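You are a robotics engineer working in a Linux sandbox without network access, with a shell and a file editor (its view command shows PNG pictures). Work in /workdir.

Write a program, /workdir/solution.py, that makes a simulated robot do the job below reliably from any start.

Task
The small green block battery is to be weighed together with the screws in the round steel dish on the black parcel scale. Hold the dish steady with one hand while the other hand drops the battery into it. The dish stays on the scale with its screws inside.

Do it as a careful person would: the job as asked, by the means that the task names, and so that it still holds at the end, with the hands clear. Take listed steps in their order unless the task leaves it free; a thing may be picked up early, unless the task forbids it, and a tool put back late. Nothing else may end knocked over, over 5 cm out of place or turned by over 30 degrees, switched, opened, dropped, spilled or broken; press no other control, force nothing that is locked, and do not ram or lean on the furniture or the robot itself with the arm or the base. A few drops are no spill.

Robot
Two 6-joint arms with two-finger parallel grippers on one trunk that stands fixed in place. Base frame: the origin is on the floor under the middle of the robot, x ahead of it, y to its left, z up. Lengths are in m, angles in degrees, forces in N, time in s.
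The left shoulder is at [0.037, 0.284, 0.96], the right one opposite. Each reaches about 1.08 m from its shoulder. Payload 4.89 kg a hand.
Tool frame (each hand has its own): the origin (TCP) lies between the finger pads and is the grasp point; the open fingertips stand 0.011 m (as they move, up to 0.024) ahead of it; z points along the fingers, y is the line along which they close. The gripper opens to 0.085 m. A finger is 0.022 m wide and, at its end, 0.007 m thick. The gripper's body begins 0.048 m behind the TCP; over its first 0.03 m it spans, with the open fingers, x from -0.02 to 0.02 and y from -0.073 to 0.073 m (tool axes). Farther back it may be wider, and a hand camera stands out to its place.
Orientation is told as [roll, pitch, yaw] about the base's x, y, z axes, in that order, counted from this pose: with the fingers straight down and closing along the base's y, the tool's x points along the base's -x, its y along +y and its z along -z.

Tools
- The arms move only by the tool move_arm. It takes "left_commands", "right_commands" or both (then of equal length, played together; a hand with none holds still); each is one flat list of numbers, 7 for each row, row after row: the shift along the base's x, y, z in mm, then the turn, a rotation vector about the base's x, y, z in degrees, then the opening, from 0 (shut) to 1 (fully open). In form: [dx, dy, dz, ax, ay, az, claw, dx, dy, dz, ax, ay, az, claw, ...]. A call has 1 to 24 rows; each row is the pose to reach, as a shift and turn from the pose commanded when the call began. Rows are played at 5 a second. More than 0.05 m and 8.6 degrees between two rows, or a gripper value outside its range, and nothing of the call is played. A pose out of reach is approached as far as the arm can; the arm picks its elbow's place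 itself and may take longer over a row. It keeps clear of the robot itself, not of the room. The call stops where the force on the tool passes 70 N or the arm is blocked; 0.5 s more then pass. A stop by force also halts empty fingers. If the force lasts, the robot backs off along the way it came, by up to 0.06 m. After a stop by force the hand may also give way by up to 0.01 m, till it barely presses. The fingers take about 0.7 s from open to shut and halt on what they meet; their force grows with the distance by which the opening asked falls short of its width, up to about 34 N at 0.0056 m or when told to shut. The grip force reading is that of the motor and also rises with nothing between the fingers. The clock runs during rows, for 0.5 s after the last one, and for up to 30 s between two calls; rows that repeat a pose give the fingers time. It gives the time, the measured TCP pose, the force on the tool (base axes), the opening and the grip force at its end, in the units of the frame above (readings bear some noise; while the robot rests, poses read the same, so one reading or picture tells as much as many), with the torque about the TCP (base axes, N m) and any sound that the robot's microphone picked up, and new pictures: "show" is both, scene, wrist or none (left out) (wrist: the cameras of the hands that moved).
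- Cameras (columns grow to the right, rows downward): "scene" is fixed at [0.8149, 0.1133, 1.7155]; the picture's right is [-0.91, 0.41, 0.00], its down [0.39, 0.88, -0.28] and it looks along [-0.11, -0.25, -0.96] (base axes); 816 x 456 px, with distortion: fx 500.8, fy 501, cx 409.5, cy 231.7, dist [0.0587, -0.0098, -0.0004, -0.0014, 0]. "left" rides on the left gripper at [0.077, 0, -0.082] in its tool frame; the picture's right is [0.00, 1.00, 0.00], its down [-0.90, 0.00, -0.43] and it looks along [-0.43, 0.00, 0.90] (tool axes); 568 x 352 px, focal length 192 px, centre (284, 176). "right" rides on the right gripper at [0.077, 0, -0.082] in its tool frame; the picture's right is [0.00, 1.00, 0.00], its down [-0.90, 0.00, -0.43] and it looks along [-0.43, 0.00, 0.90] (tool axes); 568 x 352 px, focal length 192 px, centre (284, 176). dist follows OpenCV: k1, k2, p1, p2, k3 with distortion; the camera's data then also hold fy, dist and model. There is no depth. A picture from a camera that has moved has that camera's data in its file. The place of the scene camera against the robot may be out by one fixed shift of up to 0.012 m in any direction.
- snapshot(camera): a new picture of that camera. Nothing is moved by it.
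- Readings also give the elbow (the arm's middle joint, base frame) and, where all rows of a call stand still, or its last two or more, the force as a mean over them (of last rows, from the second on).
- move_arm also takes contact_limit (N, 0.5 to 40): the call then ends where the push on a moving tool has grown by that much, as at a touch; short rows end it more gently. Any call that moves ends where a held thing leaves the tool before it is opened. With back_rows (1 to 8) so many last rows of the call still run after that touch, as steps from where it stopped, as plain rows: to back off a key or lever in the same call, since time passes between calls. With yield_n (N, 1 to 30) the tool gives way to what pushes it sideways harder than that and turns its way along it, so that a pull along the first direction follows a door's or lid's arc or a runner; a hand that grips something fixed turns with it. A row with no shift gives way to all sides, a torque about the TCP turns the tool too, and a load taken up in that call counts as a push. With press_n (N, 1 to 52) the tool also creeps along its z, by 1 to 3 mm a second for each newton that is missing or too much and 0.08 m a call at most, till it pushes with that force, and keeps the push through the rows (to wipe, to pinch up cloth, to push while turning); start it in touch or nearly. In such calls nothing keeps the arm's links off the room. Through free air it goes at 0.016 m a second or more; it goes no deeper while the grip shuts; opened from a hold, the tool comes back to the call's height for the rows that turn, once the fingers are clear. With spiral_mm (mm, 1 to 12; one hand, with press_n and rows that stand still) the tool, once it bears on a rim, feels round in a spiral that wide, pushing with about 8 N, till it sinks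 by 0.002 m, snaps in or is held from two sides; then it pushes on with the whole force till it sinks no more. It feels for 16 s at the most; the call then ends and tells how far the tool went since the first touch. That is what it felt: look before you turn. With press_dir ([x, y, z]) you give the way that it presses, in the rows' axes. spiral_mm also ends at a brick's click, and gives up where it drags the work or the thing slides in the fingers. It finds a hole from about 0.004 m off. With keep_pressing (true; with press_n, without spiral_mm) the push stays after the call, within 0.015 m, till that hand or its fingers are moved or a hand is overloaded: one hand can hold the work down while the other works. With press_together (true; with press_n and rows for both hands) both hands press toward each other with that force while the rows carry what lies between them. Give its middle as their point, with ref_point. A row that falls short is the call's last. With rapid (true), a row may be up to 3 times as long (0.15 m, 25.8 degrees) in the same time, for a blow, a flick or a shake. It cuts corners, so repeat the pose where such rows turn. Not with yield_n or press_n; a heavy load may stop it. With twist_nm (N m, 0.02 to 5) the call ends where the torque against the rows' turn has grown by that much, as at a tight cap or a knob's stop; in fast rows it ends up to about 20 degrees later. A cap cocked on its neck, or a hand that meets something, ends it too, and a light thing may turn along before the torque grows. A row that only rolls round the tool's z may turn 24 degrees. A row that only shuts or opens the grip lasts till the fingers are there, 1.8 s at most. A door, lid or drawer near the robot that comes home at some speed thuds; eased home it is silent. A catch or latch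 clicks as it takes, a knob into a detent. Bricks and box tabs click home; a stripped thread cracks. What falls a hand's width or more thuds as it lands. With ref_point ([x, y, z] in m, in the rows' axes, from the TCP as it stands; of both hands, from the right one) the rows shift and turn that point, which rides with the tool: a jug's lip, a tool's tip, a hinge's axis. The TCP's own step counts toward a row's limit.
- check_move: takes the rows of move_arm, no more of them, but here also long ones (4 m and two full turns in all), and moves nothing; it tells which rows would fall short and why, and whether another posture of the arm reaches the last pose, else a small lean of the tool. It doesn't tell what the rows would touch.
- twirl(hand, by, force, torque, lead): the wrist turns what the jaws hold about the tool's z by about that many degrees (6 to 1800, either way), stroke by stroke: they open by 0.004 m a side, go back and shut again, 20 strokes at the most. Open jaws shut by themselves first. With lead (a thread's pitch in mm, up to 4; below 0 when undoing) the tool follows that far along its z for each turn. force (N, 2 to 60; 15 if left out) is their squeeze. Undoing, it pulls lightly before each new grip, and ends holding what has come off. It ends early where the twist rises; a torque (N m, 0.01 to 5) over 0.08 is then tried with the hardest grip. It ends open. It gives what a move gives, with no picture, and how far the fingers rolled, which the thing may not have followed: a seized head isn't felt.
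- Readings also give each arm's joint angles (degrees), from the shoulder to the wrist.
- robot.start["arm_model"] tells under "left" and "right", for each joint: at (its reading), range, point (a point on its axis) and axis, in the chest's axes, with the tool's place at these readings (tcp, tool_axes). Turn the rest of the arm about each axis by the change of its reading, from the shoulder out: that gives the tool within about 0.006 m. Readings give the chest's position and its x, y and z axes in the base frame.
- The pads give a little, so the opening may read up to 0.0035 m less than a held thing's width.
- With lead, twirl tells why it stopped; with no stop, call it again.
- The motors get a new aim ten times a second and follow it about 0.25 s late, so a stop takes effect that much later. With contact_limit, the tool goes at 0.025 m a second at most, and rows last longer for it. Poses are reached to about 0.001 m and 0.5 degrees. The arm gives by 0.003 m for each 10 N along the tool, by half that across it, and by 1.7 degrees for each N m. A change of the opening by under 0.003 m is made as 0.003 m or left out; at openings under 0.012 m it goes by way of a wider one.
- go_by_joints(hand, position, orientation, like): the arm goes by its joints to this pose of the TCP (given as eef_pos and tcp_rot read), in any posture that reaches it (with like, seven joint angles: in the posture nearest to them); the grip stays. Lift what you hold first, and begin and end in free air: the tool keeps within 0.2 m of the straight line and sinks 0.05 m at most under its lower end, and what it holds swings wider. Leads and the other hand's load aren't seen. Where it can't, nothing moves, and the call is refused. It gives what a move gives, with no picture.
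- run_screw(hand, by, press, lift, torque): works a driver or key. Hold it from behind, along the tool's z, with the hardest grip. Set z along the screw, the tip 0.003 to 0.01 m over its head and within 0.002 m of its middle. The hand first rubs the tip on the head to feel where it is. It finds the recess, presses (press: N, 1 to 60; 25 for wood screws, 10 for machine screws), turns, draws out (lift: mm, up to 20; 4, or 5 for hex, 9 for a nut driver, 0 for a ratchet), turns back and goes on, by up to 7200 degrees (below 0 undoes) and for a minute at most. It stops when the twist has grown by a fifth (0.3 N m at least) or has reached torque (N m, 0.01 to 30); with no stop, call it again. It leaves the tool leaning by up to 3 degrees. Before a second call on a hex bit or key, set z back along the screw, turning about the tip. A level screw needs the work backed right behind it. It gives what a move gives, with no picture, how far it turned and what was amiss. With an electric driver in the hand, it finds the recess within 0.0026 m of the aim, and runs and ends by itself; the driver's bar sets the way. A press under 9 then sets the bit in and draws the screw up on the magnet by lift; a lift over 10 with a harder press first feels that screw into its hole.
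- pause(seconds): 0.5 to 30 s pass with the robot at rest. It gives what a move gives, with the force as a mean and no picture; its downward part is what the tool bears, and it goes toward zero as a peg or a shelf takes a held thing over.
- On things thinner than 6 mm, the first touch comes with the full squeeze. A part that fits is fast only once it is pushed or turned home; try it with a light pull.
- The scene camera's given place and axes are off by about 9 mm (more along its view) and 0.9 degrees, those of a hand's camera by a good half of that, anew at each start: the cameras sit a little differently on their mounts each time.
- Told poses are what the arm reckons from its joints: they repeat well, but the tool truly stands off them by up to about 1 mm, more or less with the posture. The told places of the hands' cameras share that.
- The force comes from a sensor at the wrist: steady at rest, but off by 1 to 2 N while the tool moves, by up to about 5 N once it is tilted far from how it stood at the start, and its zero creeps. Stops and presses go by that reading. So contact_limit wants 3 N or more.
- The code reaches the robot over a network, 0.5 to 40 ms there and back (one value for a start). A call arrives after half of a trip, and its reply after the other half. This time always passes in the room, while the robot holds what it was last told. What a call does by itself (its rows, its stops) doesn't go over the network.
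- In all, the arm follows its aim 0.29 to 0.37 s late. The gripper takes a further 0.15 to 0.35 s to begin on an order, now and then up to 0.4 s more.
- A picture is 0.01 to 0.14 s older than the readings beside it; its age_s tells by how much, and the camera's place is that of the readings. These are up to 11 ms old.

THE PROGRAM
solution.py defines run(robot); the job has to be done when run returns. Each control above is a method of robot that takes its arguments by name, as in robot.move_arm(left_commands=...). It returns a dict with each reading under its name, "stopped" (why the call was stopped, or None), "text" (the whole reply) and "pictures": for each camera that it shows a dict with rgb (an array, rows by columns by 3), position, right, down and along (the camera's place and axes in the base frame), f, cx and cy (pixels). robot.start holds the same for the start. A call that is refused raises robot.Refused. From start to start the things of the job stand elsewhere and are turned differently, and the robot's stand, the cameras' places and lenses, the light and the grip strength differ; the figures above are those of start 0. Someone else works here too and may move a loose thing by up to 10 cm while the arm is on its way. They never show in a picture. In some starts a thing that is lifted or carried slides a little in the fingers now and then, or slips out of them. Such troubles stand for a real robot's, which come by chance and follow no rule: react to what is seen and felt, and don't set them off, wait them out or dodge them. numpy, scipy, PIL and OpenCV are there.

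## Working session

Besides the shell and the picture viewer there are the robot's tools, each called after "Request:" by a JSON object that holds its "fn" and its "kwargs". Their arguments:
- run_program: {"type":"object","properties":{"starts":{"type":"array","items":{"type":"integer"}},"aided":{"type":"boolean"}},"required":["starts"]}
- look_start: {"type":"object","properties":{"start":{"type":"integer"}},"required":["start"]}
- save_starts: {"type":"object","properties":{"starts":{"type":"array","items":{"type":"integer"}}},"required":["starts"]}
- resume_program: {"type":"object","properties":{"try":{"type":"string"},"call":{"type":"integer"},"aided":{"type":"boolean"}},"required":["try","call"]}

Start 0 reads:
clock: 0.0
left_eef_pos: [0.5202, 0.2076, 1.1012]
left_tcp_rot: [0.0, 0.1, -0.1]
left_wrist_force: [0.0, 0.0, 0.0]
left_moment: [0.0, 0.0, 0.0]
left_opening: 0.0853
left_finger_force: 0.1
left_joint angles: [9.4, -0.1, 0.0, 96.2, 95.9, 90.0, 9.3]
left_elbow: [0.0581, 0.4132, 1.385]
right_eef_pos: [0.5053, -0.2427, 1.093]
right_tcp_rot: [0.0, 0.0, 0.0]
right_wrist_force: [0.0, 0.0, 0.0]
right_moment: [0.0, 0.0, 0.0]
right_opening: 0.0853
right_finger_force: 0.1
right_joint angles: [5.5, -3.9, 0.0, 101.1, 97.2, 90.0, 5.5]
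right_elbow: [0.0299, -0.4158, 1.384]
chest position: [-0.0001, -0.0001, 0.96]
chest axes: [[1.0, -0.0002, 0.0], [0.0002, 1.0, 0.0], [0.0, 0.0, 1.0]]
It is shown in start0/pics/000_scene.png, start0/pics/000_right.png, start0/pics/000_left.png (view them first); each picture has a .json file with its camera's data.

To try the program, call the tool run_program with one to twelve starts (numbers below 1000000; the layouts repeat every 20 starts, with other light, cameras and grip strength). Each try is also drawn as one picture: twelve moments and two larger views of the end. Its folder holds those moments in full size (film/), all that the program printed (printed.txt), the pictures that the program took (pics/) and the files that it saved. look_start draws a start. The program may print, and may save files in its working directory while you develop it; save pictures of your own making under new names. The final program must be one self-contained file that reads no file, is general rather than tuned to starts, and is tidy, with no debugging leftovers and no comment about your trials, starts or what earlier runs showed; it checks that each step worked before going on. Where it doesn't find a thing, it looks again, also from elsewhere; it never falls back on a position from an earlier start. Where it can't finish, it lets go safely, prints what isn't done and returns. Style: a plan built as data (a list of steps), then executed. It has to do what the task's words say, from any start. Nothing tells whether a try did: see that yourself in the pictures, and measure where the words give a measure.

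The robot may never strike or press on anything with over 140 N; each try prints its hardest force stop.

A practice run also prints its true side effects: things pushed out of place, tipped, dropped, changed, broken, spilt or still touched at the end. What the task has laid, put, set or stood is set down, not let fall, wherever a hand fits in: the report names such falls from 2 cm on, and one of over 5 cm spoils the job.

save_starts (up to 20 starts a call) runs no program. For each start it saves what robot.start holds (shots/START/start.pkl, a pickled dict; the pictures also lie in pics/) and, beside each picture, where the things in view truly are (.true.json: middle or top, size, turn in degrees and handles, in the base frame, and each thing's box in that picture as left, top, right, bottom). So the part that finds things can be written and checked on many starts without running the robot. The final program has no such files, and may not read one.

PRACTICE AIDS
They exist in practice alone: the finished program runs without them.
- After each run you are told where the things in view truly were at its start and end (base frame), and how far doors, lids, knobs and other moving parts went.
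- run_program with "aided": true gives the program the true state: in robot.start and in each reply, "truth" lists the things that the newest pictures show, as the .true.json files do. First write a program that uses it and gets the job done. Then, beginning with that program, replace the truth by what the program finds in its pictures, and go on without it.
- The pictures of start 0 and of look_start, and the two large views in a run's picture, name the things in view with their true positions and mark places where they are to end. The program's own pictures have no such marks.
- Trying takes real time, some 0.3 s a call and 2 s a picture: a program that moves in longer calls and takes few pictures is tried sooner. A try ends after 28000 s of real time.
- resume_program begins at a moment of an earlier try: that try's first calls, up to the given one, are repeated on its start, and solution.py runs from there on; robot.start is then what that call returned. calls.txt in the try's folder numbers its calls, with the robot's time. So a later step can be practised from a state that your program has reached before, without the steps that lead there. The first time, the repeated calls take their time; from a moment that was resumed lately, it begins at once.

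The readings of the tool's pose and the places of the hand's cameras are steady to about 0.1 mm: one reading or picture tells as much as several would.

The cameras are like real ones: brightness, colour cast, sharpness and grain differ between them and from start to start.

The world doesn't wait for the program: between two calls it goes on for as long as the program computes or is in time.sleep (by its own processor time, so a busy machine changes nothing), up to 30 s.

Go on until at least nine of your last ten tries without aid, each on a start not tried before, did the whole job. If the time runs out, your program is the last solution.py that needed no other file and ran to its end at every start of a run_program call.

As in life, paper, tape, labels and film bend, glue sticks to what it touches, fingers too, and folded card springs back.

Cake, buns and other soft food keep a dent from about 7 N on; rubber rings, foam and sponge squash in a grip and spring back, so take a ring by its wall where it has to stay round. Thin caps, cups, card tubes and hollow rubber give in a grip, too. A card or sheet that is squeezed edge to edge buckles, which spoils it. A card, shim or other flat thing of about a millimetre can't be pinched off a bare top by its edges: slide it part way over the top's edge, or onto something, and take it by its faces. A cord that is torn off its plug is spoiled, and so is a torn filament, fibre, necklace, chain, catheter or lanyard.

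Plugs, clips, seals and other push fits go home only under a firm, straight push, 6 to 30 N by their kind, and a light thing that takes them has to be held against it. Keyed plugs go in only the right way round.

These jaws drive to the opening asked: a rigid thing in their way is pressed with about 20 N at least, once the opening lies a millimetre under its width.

```bash
cd /workdir; ls -laR . | head -50; cat start0/pics/*.json; nproc; python3 -c "import cv2, scipy, numpy, sys; print(cv2.__version__, scipy.__version__, numpy.__version__, sys.version)"
```

```text
.:
total 16
drwxr-xr-x  4 agent agent 4096 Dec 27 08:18 .
drwxr-xr-x 22 root  root  4096 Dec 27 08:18 ..
drwxr-xr-x  2 agent agent 4096 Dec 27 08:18 pics
drwxr-xr-x  3 agent agent 4096 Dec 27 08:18 start0

./pics:
total 8
drwxr-xr-x 2 agent agent 4096 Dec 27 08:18 .
drwxr-xr-x 4 agent agent 4096 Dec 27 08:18 ..

./start0:
total 12
drwxr-xr-x 3 agent agent 4096 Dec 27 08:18 .
drwxr-xr-x 4 agent agent 4096 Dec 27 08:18 ..
drwxr-xr-x 2 agent agent 4096 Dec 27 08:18 pics

./start0/pics:
total 1168
drwxr-xr-x 2 agent agent   4096 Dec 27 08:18 .
drwxr-xr-x 3 agent agent   4096 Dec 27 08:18 ..
-rw-r--r-- 1 agent agent    195 Jan  1  1970 000_left.json
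-rw-r--r-- 1 agent agent 293202 Jan  1  1970 000_left.png
-rw-r--r-- 1 agent agent    197 Jan  1  1970 000_right.json
-rw-r--r-- 1 agent agent 286010 Jan  1  1970 000_right.png
-rw-r--r-- 1 agent agent    278 Jan  1  1970 000_scene.json
-rw-r--r-- 1 agent agent 592739 Jan  1  1970 000_scene.png
{"position": [0.4432, 0.2075, 1.1836], "right": [0.0023, 1.0, 0.0016], "down": [0.9037, -0.0027, 0.4281], "along": [0.4281, 0.0005, -0.9037], "f": 191.7, "cx": 284.0, "cy": 176.0, "age_s": 0.051}{"position": [0.4286, -0.2424, 1.1745], "right": [-0.0002, 1.0, 0.0013], "down": [0.9026, -0.0004, 0.4304], "along": [0.4304, 0.0013, -0.9026], "f": 191.7, "cx": 284.0, "cy": 176.0, "age_s": 0.028}{"position": [0.8149, 0.1133, 1.7155], "right": [-0.9118, 0.4107, 0.0], "down": [0.3947, 0.8761, -0.2771], "along": [-0.1138, -0.2526, -0.9609], "f": 500.8, "cx": 409.5, "cy": 231.7, "fy": 501.0, "dist": [0.0587, -0.0098, -0.0004, -0.0014, 0], "model": "radial", "age_s": 0.069}2
4.12.0 1.16.1 2.3.5 3.13.15 (main, Aug  5 2026, 12:25:43) [GCC 15.3.0]
```

View /workdir/start0/pics/000_scene.png

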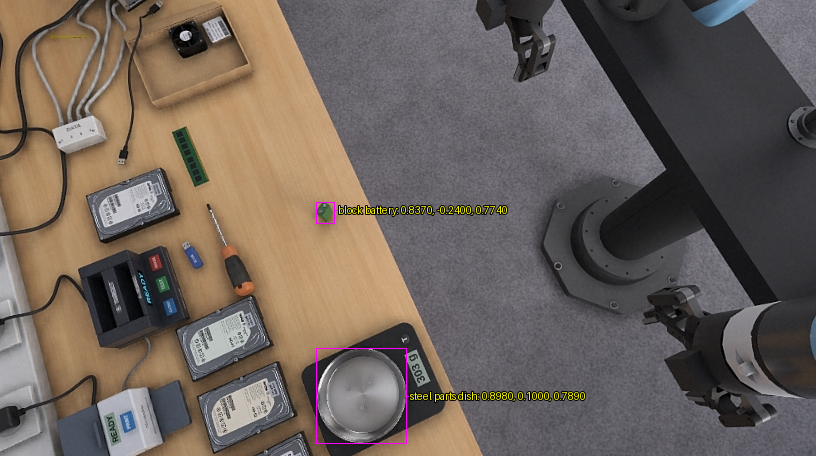

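View /workdir/start0/pics/000_right.png

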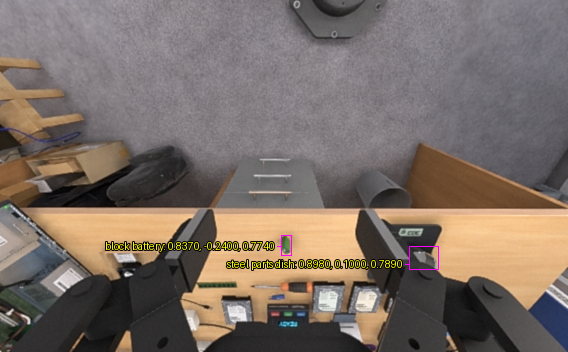

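View /workdir/start0/pics/000_left.png

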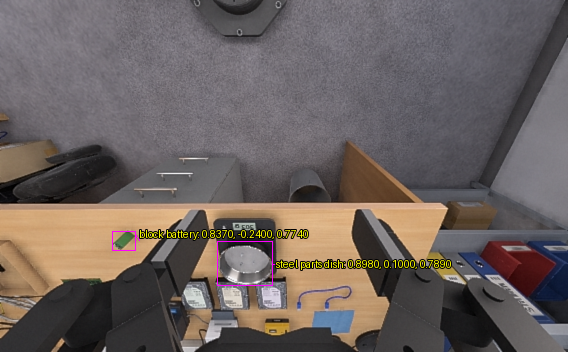

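Request:
{"fn": "save_starts", "kwargs": {"starts": [0,1,2,3,4,5,6,7,8,9,10,11,12,13,14,15,16,17,18,19]}}

```text
shots/0: start.pkl, pics/000_scene.true.json, pics/000_right.true.json, pics/000_left.true.json
shots/1: start.pkl, pics/000_scene.true.json, pics/000_right.true.json, pics/000_left.true.json
shots/2: start.pkl, pics/000_scene.true.json, pics/000_right.true.json, pics/000_left.true.json
shots/3: start.pkl, pics/000_scene.true.json, pics/000_right.true.json, pics/000_left.true.json
shots/4: start.pkl, pics/000_scene.true.json, pics/000_right.true.json, pics/000_left.true.json
shots/5: start.pkl, pics/000_scene.true.json, pics/000_right.true.json, pics/000_left.true.json
shots/6: start.pkl, pics/000_scene.true.json, pics/000_right.true.json, pics/000_left.true.json
shots/7: start.pkl, pics/000_scene.true.json, pics/000_right.true.json, pics/000_left.true.json
shots/8: start.pkl, pics/000_scene.true.json, pics/000_right.true.json, pics/000_left.true.json
shots/9: start.pkl, pics/000_scene.true.json, pics/000_right.true.json, pics/000_left.true.json
shots/10: start.pkl, pics/000_scene.true.json, pics/000_right.true.json, pics/000_left.true.json
shots/11: start.pkl, pics/000_scene.true.json, pics/000_right.true.json, pics/000_left.true.json
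shots/12: start.pkl, pics/000_scene.true.json, pics/000_right.true.json, pics/000_left.true.json
shots/13: start.pkl, pics/000_scene.true.json, pics/000_right.true.json, pics/000_left.true.json
shots/14: start.pkl, pics/000_scene.true.json, pics/000_right.true.json, pics/000_left.true.json
shots/15: start.pkl, pics/000_scene.true.json, pics/000_right.true.json, pics/000_left.true.json
shots/16: start.pkl, pics/000_scene.true.json, pics/000_right.true.json, pics/000_left.true.json
shots/17: start.pkl, pics/000_scene.true.json, pics/000_right.true.json, pics/000_left.true.json
shots/18: start.pkl, pics/000_scene.true.json, pics/000_right.true.json, pics/000_left.true.json
shots/19: start.pkl, pics/000_scene.true.json, pics/000_right.true.json, pics/000_left.true.json
```

```bash
cd /workdir; ls shots/0 shots/0/pics; cat shots/0/pics/*.true.json; echo; python3 -c "
import pickle
s=pickle.load(open('shots/0/start.pkl','rb'))
for k,v in s.items():
    if k=='pictures':
        for c,p in v.items(): print(c,{a:(b if a!='rgb' else b.shape) for a,b in p.items()})
    else: print(k,repr(v))
"
python3 -c "
import json,pickle
for i in range(20):
    s=pickle.load(open(f'shots/{i}/start.pkl','rb'))
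    t={}
    for c in ['left','right','scene']:
        d=json.load(open(f'shots/{i}/pics/000_{c}.true.json'))
        print(i,c,d)
"
```

```text
shots/0:
pics
start.pkl

shots/0/pics:
000_left.json
000_left.png
000_left.true.json
000_right.json
000_right.png
000_right.true.json
000_scene.json
000_scene.png
000_scene.true.json
{"time_s": 0.0, "things": [{"name": "steel parts dish", "centre": [0.898, 0.1, 0.789], "size": [0.15, 0.146, 0.042], "yaw": -90.0, "tilt": 0, "foot_top_z": [0.768, 0.81], "box": [217, 241, 272, 285]}, {"name": "block battery", "centre": [0.837, -0.24, 0.774], "size": [0.026, 0.018, 0.048], "yaw": 35.0, "tilt": 0, "foot_top_z": [0.75, 0.798], "box": [112, 231, 135, 250]}]}{"time_s": 0.0, "things": [{"name": "steel parts dish", "centre": [0.898, 0.1, 0.789], "size": [0.15, 0.146, 0.042], "yaw": -90.0, "tilt": 0, "foot_top_z": [0.768, 0.81], "box": [409, 246, 438, 269]}, {"name": "block battery", "centre": [0.837, -0.24, 0.774], "size": [0.026, 0.018, 0.048], "yaw": 35.0, "tilt": 0, "foot_top_z": [0.75, 0.798], "box": [281, 235, 291, 255]}]}{"time_s": 0.0, "things": [{"name": "steel parts dish", "centre": [0.898, 0.1, 0.789], "size": [0.15, 0.146, 0.042], "yaw": -90.0, "tilt": 0, "foot_top_z": [0.768, 0.81], "box": [316, 348, 406, 443]}, {"name": "block battery", "centre": [0.837, -0.24, 0.774], "size": [0.026, 0.018, 0.048], "yaw": 35.0, "tilt": 0, "foot_top_z": [0.75, 0.798], "box": [316, 202, 334, 223]}]}
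stopped None
text 'clock: 0.0\nleft_eef_pos: [0.5202, 0.2076, 1.1012]\nleft_tcp_rot: [0.0, 0.1, -0.1]\nleft_wrist_force: [0.0, 0.0, 0.0]\nleft_moment: [0.0, 0.0, 0.0]\nleft_opening: 0.0853\nleft_finger_force: 0.1\nleft_joint angles: [9.4, -0.1, 0.0, 96.2, 95.9, 90.0, 9.3]\nleft_elbow: [0.0581, 0.4132, 1.385]\nright_eef_pos: [0.5053, -0.2427, 1.093]\nright_tcp_rot: [0.0, 0.0, 0.0]\nright_wrist_force: [0.0, 0.0, 0.0]\nright_moment: [0.0, 0.0, 0.0]\nright_opening: 0.0853\nright_finger_force: 0.1\nright_joint angles: [5.5, -3.9, 0.0, 101.1, 97.2, 90.0, 5.5]\nright_elbow: [0.0299, -0.4158, 1.384]\nchest position: [-0.0001, -0.0001, 0.96]\nchest axes: [[1.0, -0.0002, 0.0], [0.0002, 1.0, 0.0], [0.0, 0.0, 1.0]]'
clock 0.0
left_eef_pos [0.5202, 0.2076, 1.1012]
left_tcp_rot [0.0, 0.1, -0.1]
left_wrist_force [0.0, 0.0, 0.0]
left_moment [0.0, 0.0, 0.0]
left_opening 0.0853
left_finger_force 0.1
left_joint angles [9.4, -0.1, 0.0, 96.2, 95.9, 90.0, 9.3]
left_elbow [0.0581, 0.4132, 1.385]
right_eef_pos [0.5053, -0.2427, 1.093]
right_tcp_rot [0.0, 0.0, 0.0]
right_wrist_force [0.0, 0.0, 0.0]
right_moment [0.0, 0.0, 0.0]
right_opening 0.0853
right_finger_force 0.1
right_joint angles [5.5, -3.9, 0.0, 101.1, 97.2, 90.0, 5.5]
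right_elbow [0.0299, -0.4158, 1.384]
chest position [-0.0001, -0.0001, 0.96]
chest axes [[1.0, -0.0002, 0.0], [0.0002, 1.0, 0.0], [0.0, 0.0, 1.0]]
scene {'position': array([0.8149, 0.1133, 1.7155]), 'right': array([-0.9118,  0.4107,  0.    ]), 'down': array([ 0.3947,  0.8761, -0.2771]), 'along': array([-0.1138, -0.2526, -0.9609]), 'f': 500.8, 'cx': 409.5, 'cy': 231.7, 'fy': 501.0, 'dist': array([ 0.0587, -0.0098, -0.0004, -0.0014,  0.    ]), 'model': 'radial', 'age_s': 0.069, 'rgb': (456, 816, 3)}
right {'position': array([ 0.4286, -0.2424,  1.1745]), 'right': array([-2.0e-04,  1.0e+00,  1.3e-03]), 'down': array([ 9.026e-01, -4.000e-04,  4.304e-01]), 'along': array([ 0.4304,  0.0013, -0.9026]), 'f': 191.7, 'cx': 284.0, 'cy': 176.0, 'age_s': 0.028, 'rgb': (352, 568, 3)}
left {'position': array([0.4432, 0.2075, 1.1836]), 'right': array([0.0023, 1.    , 0.0016]), 'down': array([ 0.9037, -0.0027,  0.4281]), 'along': array([ 4.281e-01,  5.000e-04, -9.037e-01]), 'f': 191.7, 'cx': 284.0, 'cy': 176.0, 'age_s': 0.051, 'rgb': (352, 568, 3)}
arm_model {'left': {'at': [9.43, -0.09, 0.0, 96.15, 95.93, 90.03, 9.3], 'range': [[-170.0, 170.0], [-95.0, 112.0], [0.0, 0.0], [2.0, 164.0], [-66.0, 273.0], [-170.0, 170.0], [-175.0, 175.0]], 'point': [[0.06, 0.42, 0.0], [0.0374, 0.2839, 0.0], [0.0374, 0.2839, 0.0], [0.0582, 0.4132, 0.425], [0.4427, 0.3493, 0.3836], [0.4219, 0.224, 0.3836], [0.5204, 0.2077, 0.2833]], 'axis': [[0.0, 0.0, -1.0], [0.1639, 0.9865, 0.0], [0.0, 0.0, 0.0], [0.1639, 0.9865, 0.0], [-0.1639, -0.9865, 0.0], [0.9865, -0.1639, -0.0023], [0.0022, -0.0008, 1.0]], 'slides': [False, False, False, False, False, False, False], 'tcp': [0.5201, 0.2078, 0.1413], 'tool_axes': [[-1.0, 0.0024, 0.0022], [0.0024, 1.0, 0.0008], [-0.0022, 0.0008, -1.0]]}, 'right': {'at': [5.46, -3.92, 0.0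, 101.1, 97.21, 89.97, 5.47], 'range': [[-170.0, 170.0], [-95.0, 112.0], [0.0, 0.0], [2.0, 164.0], [-66.0, 273.0], [-170.0, 170.0], [-175.0, 175.0]], 'point': [[0.06, -0.42, 0.0], [0.0469, -0.2826, 0.0], [0.0469, -0.2826, 0.0], [0.0304, -0.4158, 0.424], [0.4176, -0.3788, 0.375], [0.4055, -0.2523, 0.375], [0.5051, -0.2428, 0.275]], 'axis': [[0.0, 0.0, 1.0], [-0.0952, 0.9955, 0.0], [0.0, 0.0, 0.0], [-0.0952, 0.9955, 0.0], [0.0952, -0.9955, 0.0], [-0.9955, -0.0952, -0.0005], [0.0005, 0.0005, -1.0]], 'slides': [False, False, False, False, False, False, False], 'tcp': [0.5051, -0.2427, 0.133], 'tool_axes': [[-1.0, 0.0001, -0.0005], [0.0001, 1.0, 0.0005], [0.0005, 0.0005, -1.0]]}}
0 left {'time_s': 0.0, 'things': [{'name': 'steel parts dish', 'centre': [0.898, 0.1, 0.789], 'size': [0.15, 0.146, 0.042], 'yaw': -90.0, 'tilt': 0, 'foot_top_z': [0.768, 0.81], 'box': [217, 241, 272, 285]}, {'name': 'block battery', 'centre': [0.837, -0.24, 0.774], 'size': [0.026, 0.018, 0.048], 'yaw': 35.0, 'tilt': 0, 'foot_top_z': [0.75, 0.798], 'box': [112, 231, 135, 250]}]}
0 right {'time_s': 0.0, 'things': [{'name': 'steel parts dish', 'centre': [0.898, 0.1, 0.789], 'size': [0.15, 0.146, 0.042], 'yaw': -90.0, 'tilt': 0, 'foot_top_z': [0.768, 0.81], 'box': [409, 246, 438, 269]}, {'name': 'block battery', 'centre': [0.837, -0.24, 0.774], 'size': [0.026, 0.018, 0.048], 'yaw': 35.0, 'tilt': 0, 'foot_top_z': [0.75, 0.798], 'box': [281, 235, 291, 255]}]}
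0 scene {'time_s': 0.0, 'things': [{'name': 'steel parts dish', 'centre': [0.898, 0.1, 0.789], 'size': [0.15, 0.146, 0.042], 'yaw': -90.0, 'tilt': 0, 'foot_top_z': [0.768, 0.81], 'box': [316, 348, 406, 443]}, {'name': 'block battery', 'centre': [0.837, -0.24, 0.774], 'size': [0.026, 0.018, 0.048], 'yaw': 35.0, 'tilt': 0, 'foot_top_z': [0.75, 0.798], 'box': [316, 202, 334, 223]}]}
1 left {'time_s': 0.0, 'things': [{'name': 'steel parts dish', 'centre': [0.898, 0.1, 0.789], 'size': [0.15, 0.146, 0.042], 'yaw': -90.0, 'tilt': 0, 'foot_top_z': [0.768, 0.81], 'box': [193, 239, 250, 289]}, {'name': 'block battery', 'centre': [0.801, -0.078, 0.774], 'size': [0.026, 0.018, 0.048], 'yaw': 82.0, 'tilt': 0, 'foot_top_z': [0.75, 0.798], 'box': [130, 217, 155, 236]}, {'name': 'parcel scale tare button', 'centre': [0.794, 0.045, 0.769], 'handles': [[0.794, 0.045, 0.771]], 'moves': 'slides', 'axis': [0.0, 0.0, -1.0], 'now': -0.0, 'shut_open': [0.0, 0.002]}, {'name': 'case screw', 'centre': [0.88, 0.088, 0.786], 'size': [0.007, 0.008, 0.009], 'yaw': 10.0, 'tilt': 0, 'foot_top_z': [0.782, 0.791]}, {'name': 'case screw', 'centre': [0.908, 0.12, 0.786], 'size': [0.007, 0.008, 0.009], 'yaw': -70.0, 'tilt': 0, 'foot_top_z': [0.782, 0.791]}, {'name': 'parcel scale', 'centre': [0.88, 0.1, 0.759], 'size': [0.17, 0.22, 0.018], 'yaw': -90.0, 'tilt': 0, 'foot_top_z': [0.75, 0.768], 'box': [182, 213, 258, 279]}]}
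1 right {'time_s': 0.0, 'things': [{'name': 'steel parts dish', 'centre': [0.898, 0.1, 0.789], 'size': [0.15, 0.146, 0.042], 'yaw': -90.0, 'tilt': 0, 'foot_top_z': [0.768, 0.81], 'box': [340, 232, 395, 270]}, {'name': 'block battery', 'centre': [0.801, -0.078, 0.774], 'size': [0.026, 0.018, 0.048], 'yaw': 82.0, 'tilt': 0, 'foot_top_z': [0.75, 0.798], 'box': [299, 211, 310, 226]}, {'name': 'parcel scale tare button', 'centre': [0.794, 0.045, 0.769], 'handles': [[0.794, 0.045, 0.771]], 'moves': 'slides', 'axis': [0.0, 0.0, -1.0], 'now': -0.0, 'shut_open': [0.0, 0.002]}, {'name': 'case screw', 'centre': [0.88, 0.088, 0.786], 'size': [0.007, 0.008, 0.009], 'yaw': 10.0, 'tilt': 0, 'foot_top_z': [0.782, 0.791]}, {'name': 'case screw', 'centre': [0.908, 0.12, 0.786], 'size': [0.007, 0.008, 0.009], 'yaw': -70.0, 'tilt': 0, 'foot_top_z': [0.782, 0.791]}, {'name': 'parcel scale', 'centre': [0.88, 0.1, 0.759], 'size': [0.17, 0.22, 0.018], 'yaw': -90.0, 'tilt': 0, 'foot_top_z': [0.75, 0.768], 'box': [331, 207, 400, 265]}]}
1 scene {'time_s': 0.0, 'things': [{'name': 'steel parts dish', 'centre': [0.898, 0.1, 0.789], 'size': [0.15, 0.146, 0.042], 'yaw': -90.0, 'tilt': 0, 'foot_top_z': [0.768, 0.81], 'box': [462, 291, 559, 390]}, {'name': 'block battery', 'centre': [0.801, -0.078, 0.774], 'size': [0.026, 0.018, 0.048], 'yaw': 82.0, 'tilt': 0, 'foot_top_z': [0.75, 0.798], 'box': [373, 313, 392, 330]}, {'name': 'parcel scale tare button', 'centre': [0.794, 0.045, 0.769], 'handles': [[0.794, 0.045, 0.771]], 'moves': 'slides', 'axis': [0.0, 0.0, -1.0], 'now': -0.0, 'shut_open': [0.0, 0.002], 'box': [446, 288, 456, 299]}, {'name': 'case screw', 'centre': [0.88, 0.088, 0.786], 'size': [0.007, 0.008, 0.009], 'yaw': 10.0, 'tilt': 0, 'foot_top_z': [0.782, 0.791], 'box': [494, 330, 498, 335]},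 {'name': 'case screw', 'centre': [0.908, 0.12, 0.786], 'size': [0.007, 0.008, 0.009], 'yaw': -70.0, 'tilt': 0, 'foot_top_z': [0.782, 0.791], 'box': [519, 340, 524, 345]}, {'name': 'parcel scale', 'centre': [0.88, 0.1, 0.759], 'size': [0.17, 0.22, 0.018], 'yaw': -90.0, 'tilt': 0, 'foot_top_z': [0.75, 0.768], 'box': [432, 256, 573, 414]}]}
2 left {'time_s': 0.0, 'things': [{'name': 'steel parts dish', 'centre': [0.898, 0.05, 0.789], 'size': [0.15, 0.146, 0.042], 'yaw': -90.0, 'tilt': 0, 'foot_top_z': [0.768, 0.81], 'box': [192, 255, 245, 300]}, {'name': 'block battery', 'centre': [0.984, -0.299, 0.774], 'size': [0.026, 0.018, 0.048], 'yaw': -178.0, 'tilt': 0, 'foot_top_z': [0.75, 0.798], 'box': [96, 279, 117, 299]}]}
2 right {'time_s': 0.0, 'things': [{'name': 'steel parts dish', 'centre': [0.898, 0.05, 0.789], 'size': [0.15, 0.146, 0.042], 'yaw': -90.0, 'tilt': 0, 'foot_top_z': [0.768, 0.81], 'box': [408, 211, 468, 256]}, {'name': 'block battery', 'centre': [0.984, -0.299, 0.774], 'size': [0.026, 0.018, 0.048], 'yaw': -178.0, 'tilt': 0, 'foot_top_z': [0.75, 0.798], 'box': [306, 241, 314, 257]}]}
2 scene {'time_s': 0.0, 'things': [{'name': 'steel parts dish', 'centre': [0.898, 0.05, 0.789], 'size': [0.15, 0.146, 0.042], 'yaw': -90.0, 'tilt': 0, 'foot_top_z': [0.768, 0.81], 'box': [405, 301, 497, 394]}, {'name': 'block battery', 'centre': [0.984, -0.299, 0.774], 'size': [0.026, 0.018, 0.048], 'yaw': -178.0, 'tilt': 0, 'foot_top_z': [0.75, 0.798], 'box': [229, 347, 249, 366]}]}
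3 left {'time_s': 0.0, 'things': [{'name': 'steel parts dish', 'centre': [0.948, 0.05, 0.789], 'size': [0.15, 0.146, 0.042], 'yaw': -90.0, 'tilt': 0, 'foot_top_z': [0.768, 0.81], 'box': [208, 251, 269, 299]}, {'name': 'block battery', 'centre': [0.882, -0.293, 0.774], 'size': [0.026, 0.018, 0.048], 'yaw': -90.0, 'tilt': 0, 'foot_top_z': [0.75, 0.798], 'box': [87, 239, 115, 258]}, {'name': 'parcel scale tare button', 'centre': [0.844, -0.005, 0.769], 'handles': [[0.844, -0.005, 0.771]], 'moves': 'slides', 'axis': [0.0, 0.0, -1.0], 'now': -0.0, 'shut_open': [0.0, 0.002]}]}
3 right {'time_s': 0.0, 'things': [{'name': 'steel parts dish', 'centre': [0.948, 0.05, 0.789], 'size': [0.15, 0.146, 0.042], 'yaw': -90.0, 'tilt': 0, 'foot_top_z': [0.768, 0.81], 'box': [383, 234, 416, 263]}, {'name': 'block battery', 'centre': [0.882, -0.293, 0.774], 'size': [0.026, 0.018, 0.048], 'yaw': -90.0, 'tilt': 0, 'foot_top_z': [0.75, 0.798], 'box': [267, 225, 277, 239]}, {'name': 'parcel scale tare button', 'centre': [0.844, -0.005, 0.769], 'handles': [[0.844, -0.005, 0.771]], 'moves': 'slides', 'axis': [0.0, 0.0, -1.0], 'now': -0.0, 'shut_open': [0.0, 0.002]}]}
3 scene {'time_s': 0.0, 'things': [{'name': 'steel parts dish', 'centre': [0.948, 0.05, 0.789], 'size': [0.15, 0.146, 0.042], 'yaw': -90.0, 'tilt': 0, 'foot_top_z': [0.768, 0.81], 'box': [506, 288, 599, 382]}, {'name': 'block battery', 'centre': [0.882, -0.293, 0.774], 'size': [0.026, 0.018, 0.048], 'yaw': -90.0, 'tilt': 0, 'foot_top_z': [0.75, 0.798], 'box': [341, 403, 362, 420]}, {'name': 'parcel scale tare button', 'centre': [0.844, -0.005, 0.769], 'handles': [[0.844, -0.005, 0.771]], 'moves': 'slides', 'axis': [0.0, 0.0, -1.0], 'now': -0.0, 'shut_open': [0.0, 0.002], 'box': [481, 296, 491, 307]}]}
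4 left {'time_s': 0.0, 'things': [{'name': 'steel parts dish', 'centre': [0.948, 0.1, 0.789], 'size': [0.15, 0.146, 0.042], 'yaw': -90.0, 'tilt': 0, 'foot_top_z': [0.768, 0.81], 'box': [150, 249, 219, 291]}, {'name': 'block battery', 'centre': [0.847, -0.207, 0.774], 'size': [0.026, 0.018, 0.048], 'yaw': -85.0, 'tilt': 0, 'foot_top_z': [0.75, 0.798], 'box': [22, 215, 60, 235]}, {'name': 'parcel scale tare button', 'centre': [0.844, 0.045, 0.769], 'handles': [[0.844, 0.045, 0.771]], 'moves': 'slides', 'axis': [0.0, 0.0, -1.0], 'now': -0.0, 'shut_open': [0.0, 0.002], 'box': [154, 218, 162, 225]}]}
4 right {'time_s': 0.0, 'things': [{'name': 'steel parts dish', 'centre': [0.948, 0.1, 0.789], 'size': [0.15, 0.146, 0.042], 'yaw': -90.0, 'tilt': 0, 'foot_top_z': [0.768, 0.81], 'box': [397, 232, 458, 270]}, {'name': 'block battery', 'centre': [0.847, -0.207, 0.774], 'size': [0.026, 0.018, 0.048], 'yaw': -85.0, 'tilt': 0, 'foot_top_z': [0.75, 0.798], 'box': [296, 211, 309, 229]}, {'name': 'parcel scale tare button', 'centre': [0.844, 0.045, 0.769], 'handles': [[0.844, 0.045, 0.771]], 'moves': 'slides', 'axis': [0.0, 0.0, -1.0], 'now': -0.0, 'shut_open': [0.0, 0.002], 'box': [401, 214, 409, 220]}]}
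4 scene {'time_s': 0.0, 'things': [{'name': 'steel parts dish', 'centre': [0.948, 0.1, 0.789], 'size': [0.15, 0.146, 0.042], 'yaw': -90.0, 'tilt': 0, 'foot_top_z': [0.768, 0.81], 'box': [359, 339, 457, 442]}, {'name': 'block battery', 'centre': [0.847, -0.207, 0.774], 'size': [0.026, 0.018, 0.048], 'yaw': -85.0, 'tilt': 0, 'foot_top_z': [0.75, 0.798], 'box': [230, 280, 254, 297]}, {'name': 'parcel scale tare button', 'centre': [0.844, 0.045, 0.769], 'handles': [[0.844, 0.045, 0.771]], 'moves': 'slides', 'axis': [0.0, 0.0, -1.0], 'now': -0.0, 'shut_open': [0.0, 0.002], 'box': [383, 314, 395, 326]}]}
5 left {'time_s': 0.0, 'things': [{'name': 'steel parts dish', 'centre': [0.948, 0.1, 0.789], 'size': [0.15, 0.146, 0.042], 'yaw': -90.0, 'tilt': 0, 'foot_top_z': [0.768, 0.81], 'box': [198, 227, 246, 278]}, {'name': 'block battery', 'centre': [1.029, -0.015, 0.774], 'size': [0.026, 0.018, 0.048], 'yaw': 0.0, 'tilt': 0, 'foot_top_z': [0.75, 0.798]}, {'name': 'parcel scale tare button', 'centre': [0.844, 0.045, 0.769], 'handles': [[0.844, 0.045, 0.771]], 'moves': 'slides', 'axis': [0.0, 0.0, -1.0], 'now': -0.0, 'shut_open': [0.0, 0.002], 'box': [186, 207, 194, 214]}, {'name': 'parcel scale', 'centre': [0.93, 0.1, 0.759], 'size': [0.17, 0.22, 0.018], 'yaw': -90.0, 'tilt': 0, 'foot_top_z': [0.75, 0.768], 'box': [177, 201, 254, 268]}]}
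5 right {'time_s': 0.0, 'things': [{'name': 'steel parts dish', 'centre': [0.948, 0.1, 0.789], 'size': [0.15, 0.146, 0.042], 'yaw': -90.0, 'tilt': 0, 'foot_top_z': [0.768, 0.81], 'box': [398, 246, 440, 281]}, {'name': 'block battery', 'centre': [1.029, -0.015, 0.774], 'size': [0.026, 0.018, 0.048], 'yaw': 0.0, 'tilt': 0, 'foot_top_z': [0.75, 0.798], 'box': [345, 273, 358, 294]}, {'name': 'parcel scale tare button', 'centre': [0.844, 0.045, 0.769], 'handles': [[0.844, 0.045, 0.771]], 'moves': 'slides', 'axis': [0.0, 0.0, -1.0], 'now': -0.0, 'shut_open': [0.0, 0.002]}, {'name': 'parcel scale', 'centre': [0.93, 0.1, 0.759], 'size': [0.17, 0.22, 0.018], 'yaw': -90.0, 'tilt': 0, 'foot_top_z': [0.75, 0.768], 'box': [361, 221, 445, 283]}]}
< truncated lines 58-77 >
...: [0.768, 0.81], 'box': [213, 206, 254, 258]}, {'name': 'block battery', 'centre': [0.993, -0.114, 0.774], 'size': [0.026, 0.018, 0.048], 'yaw': 105.0, 'tilt': 0, 'foot_top_z': [0.75, 0.798], 'box': [144, 243, 165, 261]}, {'name': 'parcel scale tare button', 'centre': [0.794, 0.045, 0.769], 'handles': [[0.794, 0.045, 0.771]], 'moves': 'slides', 'axis': [0.0, 0.0, -1.0], 'now': -0.0, 'shut_open': [0.0, 0.002], 'box': [195, 185, 203, 192]}, {'name': 'parcel scale', 'centre': [0.88, 0.1, 0.759], 'size': [0.17, 0.22, 0.018], 'yaw': -90.0, 'tilt': 0, 'foot_top_z': [0.75, 0.768], 'box': [186, 179, 262, 250]}]}
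12 right {'time_s': 0.0, 'things': [{'name': 'steel parts dish', 'centre': [0.898, 0.1, 0.789], 'size': [0.15, 0.146, 0.042], 'yaw': -90.0, 'tilt': 0, 'foot_top_z': [0.768, 0.81], 'box': [354, 254, 376, 291]}, {'name': 'block battery', 'centre': [0.993, -0.114, 0.774], 'size': [0.026, 0.018, 0.048], 'yaw': 105.0, 'tilt': 0, 'foot_top_z': [0.75, 0.798], 'box': [293, 274, 303, 293]}, {'name': 'parcel scale tare button', 'centre': [0.794, 0.045, 0.769], 'handles': [[0.794, 0.045, 0.771]], 'moves': 'slides', 'axis': [0.0, 0.0, -1.0], 'now': -0.0, 'shut_open': [0.0, 0.002]}, {'name': 'parcel scale', 'centre': [0.88, 0.1, 0.759], 'size': [0.17, 0.22, 0.018], 'yaw': -90.0, 'tilt': 0, 'foot_top_z': [0.75, 0.768], 'box': [342, 221, 418, 281]}]}
12 scene {'time_s': 0.0, 'things': [{'name': 'steel parts dish', 'centre': [0.898, 0.1, 0.789], 'size': [0.15, 0.146, 0.042], 'yaw': -90.0, 'tilt': 0, 'foot_top_z': [0.768, 0.81], 'box': [405, 279, 479, 353]}, {'name': 'block battery', 'centre': [0.993, -0.114, 0.774], 'size': [0.026, 0.018, 0.048], 'yaw': 105.0, 'tilt': 0, 'foot_top_z': [0.75, 0.798], 'box': [330, 359, 347, 372]}, {'name': 'parcel scale tare button', 'centre': [0.794, 0.045, 0.769], 'handles': [[0.794, 0.045, 0.771]], 'moves': 'slides', 'axis': [0.0, 0.0, -1.0], 'now': -0.0, 'shut_open': [0.0, 0.002], 'box': [409, 263, 418, 272]}, {'name': 'parcel scale', 'centre': [0.88, 0.1, 0.759], 'size': [0.17, 0.22, 0.018], 'yaw': -90.0, 'tilt': 0, 'foot_top_z': [0.75, 0.768], 'box': [400, 255, 483, 362]}]}
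13 left {'time_s': 0.0, 'things': [{'name': 'steel parts dish', 'centre': [0.948, 0.15, 0.789], 'size': [0.15, 0.146, 0.042], 'yaw': -90.0, 'tilt': 0, 'foot_top_z': [0.768, 0.81], 'box': [211, 253, 268, 298]}, {'name': 'block battery', 'centre': [0.869, -0.062, 0.774], 'size': [0.026, 0.018, 0.048], 'yaw': -98.0, 'tilt': 0, 'foot_top_z': [0.75, 0.798], 'box': [149, 238, 170, 256]}]}
13 right {'time_s': 0.0, 'things': [{'name': 'steel parts dish', 'centre': [0.948, 0.15, 0.789], 'size': [0.15, 0.146, 0.042], 'yaw': -90.0, 'tilt': 0, 'foot_top_z': [0.768, 0.81], 'box': [410, 230, 474, 277]}, {'name': 'block battery', 'centre': [0.869, -0.062, 0.774], 'size': [0.026, 0.018, 0.048], 'yaw': -98.0, 'tilt': 0, 'foot_top_z': [0.75, 0.798]}]}
13 scene {'time_s': 0.0, 'things': [{'name': 'steel parts dish', 'centre': [0.948, 0.15, 0.789], 'size': [0.15, 0.146, 0.042], 'yaw': -90.0, 'tilt': 0, 'foot_top_z': [0.768, 0.81], 'box': [475, 186, 571, 278]}, {'name': 'block battery', 'centre': [0.869, -0.062, 0.774], 'size': [0.026, 0.018, 0.048], 'yaw': -98.0, 'tilt': 0, 'foot_top_z': [0.75, 0.798], 'box': [451, 352, 467, 371]}]}
14 left {'time_s': 0.0, 'things': [{'name': 'steel parts dish', 'centre': [0.998, 0.05, 0.789], 'size': [0.15, 0.146, 0.042], 'yaw': -90.0, 'tilt': 0, 'foot_top_z': [0.768, 0.81], 'box': [193, 272, 245, 312]}, {'name': 'block battery', 'centre': [0.951, -0.132, 0.774], 'size': [0.026, 0.018, 0.048], 'yaw': -44.0, 'tilt': 0, 'foot_top_z': [0.75, 0.798]}]}
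14 right {'time_s': 0.0, 'things': [{'name': 'steel parts dish', 'centre': [0.998, 0.05, 0.789], 'size': [0.15, 0.146, 0.042], 'yaw': -90.0, 'tilt': 0, 'foot_top_z': [0.768, 0.81], 'box': [343, 263, 390, 302]}, {'name': 'block battery', 'centre': [0.951, -0.132, 0.774], 'size': [0.026, 0.018, 0.048], 'yaw': -44.0, 'tilt': 0, 'foot_top_z': [0.75, 0.798], 'box': [303, 256, 313, 274]}]}
14 scene {'time_s': 0.0, 'things': [{'name': 'steel parts dish', 'centre': [0.998, 0.05, 0.789], 'size': [0.15, 0.146, 0.042], 'yaw': -90.0, 'tilt': 0, 'foot_top_z': [0.768, 0.81], 'box': [330, 351, 409, 434]}, {'name': 'block battery', 'centre': [0.951, -0.132, 0.774], 'size': [0.026, 0.018, 0.048], 'yaw': -44.0, 'tilt': 0, 'foot_top_z': [0.75, 0.798], 'box': [279, 337, 300, 351]}]}
15 left {'time_s': 0.0, 'things': [{'name': 'steel parts dish', 'centre': [0.898, 0.1, 0.789], 'size': [0.15, 0.146, 0.042], 'yaw': -90.0, 'tilt': 0, 'foot_top_z': [0.768, 0.81], 'box': [213, 239, 266, 281]}, {'name': 'block battery', 'centre': [0.87, -0.042, 0.774], 'size': [0.026, 0.018, 0.048], 'yaw': 66.0, 'tilt': 0, 'foot_top_z': [0.75, 0.798]}]}
15 right {'time_s': 0.0, 'things': [{'name': 'steel parts dish', 'centre': [0.898, 0.1, 0.789], 'size': [0.15, 0.146, 0.042], 'yaw': -90.0, 'tilt': 0, 'foot_top_z': [0.768, 0.81], 'box': [376, 215, 410, 249]}, {'name': 'block battery', 'centre': [0.87, -0.042, 0.774], 'size': [0.026, 0.018, 0.048], 'yaw': 66.0, 'tilt': 0, 'foot_top_z': [0.75, 0.798], 'box': [322, 215, 336, 232]}]}
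15 scene {'time_s': 0.0, 'things': [{'name': 'steel parts dish', 'centre': [0.898, 0.1, 0.789], 'size': [0.15, 0.146, 0.042], 'yaw': -90.0, 'tilt': 0, 'foot_top_z': [0.768, 0.81], 'box': [242, 240, 345, 342]}, {'name': 'block battery', 'centre': [0.87, -0.042, 0.774], 'size': [0.026, 0.018, 0.048], 'yaw': 66.0, 'tilt': 0, 'foot_top_z': [0.75, 0.798], 'box': [339, 201, 359, 225]}]}
16 left {'time_s': 0.0, 'things': [{'name': 'steel parts dish', 'centre': [0.948, 0.1, 0.789], 'size': [0.15, 0.146, 0.042], 'yaw': -90.0, 'tilt': 0, 'foot_top_z': [0.768, 0.81], 'box': [233, 255, 286, 298]}, {'name': 'block battery', 'centre': [0.879, -0.229, 0.774], 'size': [0.026, 0.018, 0.048], 'yaw': -32.0, 'tilt': 0, 'foot_top_z': [0.75, 0.798], 'box': [137, 242, 155, 261]}]}
16 right {'time_s': 0.0, 'things': [{'name': 'steel parts dish', 'centre': [0.948, 0.1, 0.789], 'size': [0.15, 0.146, 0.042], 'yaw': -90.0, 'tilt': 0, 'foot_top_z': [0.768, 0.81], 'box': [357, 266, 379, 296]}, {'name': 'block battery', 'centre': [0.879, -0.229, 0.774], 'size': [0.026, 0.018, 0.048], 'yaw': -32.0, 'tilt': 0, 'foot_top_z': [0.75, 0.798], 'box': [263, 242, 273, 261]}]}
16 scene {'time_s': 0.0, 'things': [{'name': 'steel parts dish', 'centre': [0.948, 0.1, 0.789], 'size': [0.15, 0.146, 0.042], 'yaw': -90.0, 'tilt': 0, 'foot_top_z': [0.768, 0.81], 'box': [439, 335, 531, 431]}, {'name': 'block battery', 'centre': [0.879, -0.229, 0.774], 'size': [0.026, 0.018, 0.048], 'yaw': -32.0, 'tilt': 0, 'foot_top_z': [0.75, 0.798], 'box': [283, 326, 304, 346]}]}
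17 left {'time_s': 0.0, 'things': [{'name': 'steel parts dish', 'centre': [0.948, 0.15, 0.789], 'size': [0.15, 0.146, 0.042], 'yaw': -90.0, 'tilt': 0, 'foot_top_z': [0.768, 0.81], 'box': [205, 229, 258, 279]}, {'name': 'block battery', 'centre': [0.899, -0.083, 0.774], 'size': [0.026, 0.018, 0.048], 'yaw': -74.0, 'tilt': 0, 'foot_top_z': [0.75, 0.798], 'box': [121, 222, 146, 242]}, {'name': 'parcel scale tare button', 'centre': [0.844, 0.095, 0.769], 'handles': [[0.844, 0.095, 0.771]], 'moves': 'slides', 'axis': [0.0, 0.0, -1.0], 'now': -0.0, 'shut_open': [0.0, 0.002]}, {'name': 'parcel scale', 'centre': [0.93, 0.15, 0.759], 'size': [0.17, 0.22, 0.018], 'yaw': -90.0, 'tilt': 0, 'foot_top_z': [0.75, 0.768], 'box': [190, 203, 265, 269]}]}
17 right {'time_s': 0.0, 'things': [{'name': 'steel parts dish', 'centre': [0.948, 0.15, 0.789], 'size': [0.15, 0.146, 0.042], 'yaw': -90.0, 'tilt': 0, 'foot_top_z': [0.768, 0.81], 'box': [362, 249, 413, 281]}, {'name': 'block battery', 'centre': [0.899, -0.083, 0.774], 'size': [0.026, 0.018, 0.048], 'yaw': -74.0, 'tilt': 0, 'foot_top_z': [0.75, 0.798], 'box': [303, 238, 314, 255]}, {'name': 'parcel scale tare button', 'centre': [0.844, 0.095, 0.769], 'handles': [[0.844, 0.095, 0.771]], 'moves': 'slides', 'axis': [0.0, 0.0, -1.0], 'now': -0.0, 'shut_open': [0.0, 0.002]}, {'name': 'parcel scale', 'centre': [0.93, 0.15, 0.759], 'size': [0.17, 0.22, 0.018], 'yaw': -90.0, 'tilt': 0, 'foot_top_z': [0.75, 0.768], 'box': [351, 223, 418, 276]}]}
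17 scene {'time_s': 0.0, 'things': [{'name': 'steel parts dish', 'centre': [0.948, 0.15, 0.789], 'size': [0.15, 0.146, 0.042], 'yaw': -90.0, 'tilt': 0, 'foot_top_z': [0.768, 0.81], 'box': [433, 305, 508, 381]}, {'name': 'block battery', 'centre': [0.899, -0.083, 0.774], 'size': [0.026, 0.018, 0.048], 'yaw': -74.0, 'tilt': 0, 'foot_top_z': [0.75, 0.798], 'box': [347, 319, 363, 333]}, {'name': 'parcel scale tare button', 'centre': [0.844, 0.095, 0.769], 'handles': [[0.844, 0.095, 0.771]], 'moves': 'slides', 'axis': [0.0, 0.0, -1.0], 'now': -0.0, 'shut_open': [0.0, 0.002], 'box': [435, 293, 443, 301]}, {'name': 'parcel scale', 'centre': [0.93, 0.15, 0.759], 'size': [0.17, 0.22, 0.018], 'yaw': -90.0, 'tilt': 0, 'foot_top_z': [0.75, 0.768], 'box': [425, 284, 513, 393]}]}
18 left {'time_s': 0.0, 'things': [{'name': 'steel parts dish', 'centre': [0.948, 0.15, 0.789], 'size': [0.15, 0.146, 0.042], 'yaw': -90.0, 'tilt': 0, 'foot_top_z': [0.768, 0.81], 'box': [229, 254, 293, 304]}, {'name': 'block battery', 'centre': [0.866, -0.231, 0.774], 'size': [0.026, 0.018, 0.048], 'yaw': 125.0, 'tilt': 0, 'foot_top_z': [0.75, 0.798], 'box': [84, 236, 112, 259]}, {'name': 'parcel scale tare button', 'centre': [0.844, 0.095, 0.769], 'handles': [[0.844, 0.095, 0.771]], 'moves': 'slides', 'axis': [0.0, 0.0, -1.0], 'now': -0.0, 'shut_open': [0.0, 0.002], 'box': [232, 235, 240, 241]}, {'name': 'parcel scale', 'centre': [0.93, 0.15, 0.759], 'size': [0.17, 0.22, 0.018], 'yaw': -90.0, 'tilt': 0, 'foot_top_z': [0.75, 0.768], 'box': [223, 228, 297, 291]}]}
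18 right {'time_s': 0.0, 'things': [{'name': 'steel parts dish', 'centre': [0.948, 0.15, 0.789], 'size': [0.15, 0.146, 0.042], 'yaw': -90.0, 'tilt': 0, 'foot_top_z': [0.768, 0.81], 'box': [402, 251, 435, 279]}, {'name': 'block battery', 'centre': [0.866, -0.231, 0.774], 'size': [0.026, 0.018, 0.048], 'yaw': 125.0, 'tilt': 0, 'foot_top_z': [0.75, 0.798], 'box': [274, 235, 285, 253]}, {'name': 'parcel scale tare button', 'centre': [0.844, 0.095, 0.769], 'handles': [[0.844, 0.095, 0.771]], 'moves': 'slides', 'axis': [0.0, 0.0, -1.0], 'now': -0.0, 'shut_open': [0.0, 0.002]}, {'name': 'parcel scale', 'centre': [0.93, 0.15, 0.759], 'size': [0.17, 0.22, 0.018], 'yaw': -90.0, 'tilt': 0, 'foot_top_z': [0.75, 0.768], 'box': [387, 230, 439, 259]}]}
18 scene {'time_s': 0.0, 'things': [{'name': 'steel parts dish', 'centre': [0.948, 0.15, 0.789], 'size': [0.15, 0.146, 0.042], 'yaw': -90.0, 'tilt': 0, 'foot_top_z': [0.768, 0.81], 'box': [426, 330, 501, 408]}, {'name': 'block battery', 'centre': [0.866, -0.231, 0.774], 'size': [0.026, 0.018, 0.048], 'yaw': 125.0, 'tilt': 0, 'foot_top_z': [0.75, 0.798], 'box': [288, 279, 306, 291]}, {'name': 'parcel scale tare button', 'centre': [0.844, 0.095, 0.769], 'handles': [[0.844, 0.095, 0.771]], 'moves': 'slides', 'axis': [0.0, 0.0, -1.0], 'now': -0.0, 'shut_open': [0.0, 0.002], 'box': [443, 306, 451, 314]}, {'name': 'parcel scale', 'centre': [0.93, 0.15, 0.759], 'size': [0.17, 0.22, 0.018], 'yaw': -90.0, 'tilt': 0, 'foot_top_z': [0.75, 0.768], 'box': [413, 298, 511, 418]}]}
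19 left {'time_s': 0.0, 'things': [{'name': 'steel parts dish', 'centre': [0.898, 0.1, 0.789], 'size': [0.15, 0.146, 0.042], 'yaw': -90.0, 'tilt': 0, 'foot_top_z': [0.768, 0.81], 'box': [216, 229, 276, 278]}, {'name': 'block battery', 'centre': [0.767, -0.176, 0.774], 'size': [0.026, 0.018, 0.048], 'yaw': 31.0, 'tilt': 0, 'foot_top_z': [0.75, 0.798], 'box': [116, 195, 142, 216]}, {'name': 'parcel scale tare button', 'centre': [0.794, 0.045, 0.769], 'handles': [[0.794, 0.045, 0.771]], 'moves': 'slides', 'axis': [0.0, 0.0, -1.0], 'now': -0.0, 'shut_open': [0.0, 0.002], 'box': [219, 211, 227, 217]}, {'name': 'case screw', 'centre': [0.88, 0.088, 0.786], 'size': [0.007, 0.008, 0.009], 'yaw': 10.0, 'tilt': 0, 'foot_top_z': [0.782, 0.791]}, {'name': 'parcel scale', 'centre': [0.88, 0.1, 0.759], 'size': [0.17, 0.22, 0.018], 'yaw': -90.0, 'tilt': 0, 'foot_top_z': [0.75, 0.768], 'box': [211, 204, 281, 268]}, {'name': 'case screw', 'centre': [0.908, 0.12, 0.786], 'size': [0.007, 0.008, 0.009], 'yaw': -70.0, 'tilt': 0, 'foot_top_z': [0.782, 0.791]}]}
19 right {'time_s': 0.0, 'things': [{'name': 'steel parts dish', 'centre': [0.898, 0.1, 0.789], 'size': [0.15, 0.146, 0.042], 'yaw': -90.0, 'tilt': 0, 'foot_top_z': [0.768, 0.81], 'box': [360, 245, 417, 288]}, {'name': 'block battery', 'centre': [0.767, -0.176, 0.774], 'size': [0.026, 0.018, 0.048], 'yaw': 31.0, 'tilt': 0, 'foot_top_z': [0.75, 0.798], 'box': [282, 212, 292, 232]}, {'name': 'parcel scale tare button', 'centre': [0.794, 0.045, 0.769], 'handles': [[0.794, 0.045, 0.771]], 'moves': 'slides', 'axis': [0.0, 0.0, -1.0], 'now': -0.0, 'shut_open': [0.0, 0.002]}, {'name': 'case screw', 'centre': [0.88, 0.088, 0.786], 'size': [0.007, 0.008, 0.009], 'yaw': 10.0, 'tilt': 0, 'foot_top_z': [0.782, 0.791]}, {'name': 'parcel scale', 'centre':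 [0.88, 0.1, 0.759], 'size': [0.17, 0.22, 0.018], 'yaw': -90.0, 'tilt': 0, 'foot_top_z': [0.75, 0.768], 'box': [347, 222, 422, 279]}, {'name': 'case screw', 'centre': [0.908, 0.12, 0.786], 'size': [0.007, 0.008, 0.009], 'yaw': -70.0, 'tilt': 0, 'foot_top_z': [0.782, 0.791]}]}
19 scene {'time_s': 0.0, 'things': [{'name': 'steel parts dish', 'centre': [0.898, 0.1, 0.789], 'size': [0.15, 0.146, 0.042], 'yaw': -90.0, 'tilt': 0, 'foot_top_z': [0.768, 0.81], 'box': [430, 314, 528, 415]}, {'name': 'block battery', 'centre': [0.767, -0.176, 0.774], 'size': [0.026, 0.018, 0.048], 'yaw': 31.0, 'tilt': 0, 'foot_top_z': [0.75, 0.798], 'box': [297, 265, 318, 285]}, {'name': 'parcel scale tare button', 'centre': [0.794, 0.045, 0.769], 'handles': [[0.794, 0.045, 0.771]], 'moves': 'slides', 'axis': [0.0, 0.0, -1.0], 'now': -0.0, 'shut_open': [0.0, 0.002], 'box': [437, 290, 448, 301]}, {'name': 'case screw', 'centre': [0.88, 0.088, 0.786], 'size': [0.007, 0.008, 0.009], 'yaw': 10.0, 'tilt': 0, 'foot_top_z': [0.782, 0.791], 'box': [466, 348, 472, 353]}, {'name': 'parcel scale', 'centre': [0.88, 0.1, 0.759], 'size': [0.17, 0.22, 0.018], 'yaw': -90.0, 'tilt': 0, 'foot_top_z': [0.75, 0.768], 'box': [422, 281, 529, 424]}, {'name': 'case screw', 'centre': [0.908, 0.12, 0.786], 'size': [0.007, 0.008, 0.009], 'yaw': -70.0, 'tilt': 0, 'foot_top_z': [0.782, 0.791], 'box': [486, 367, 492, 372]}]}
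```

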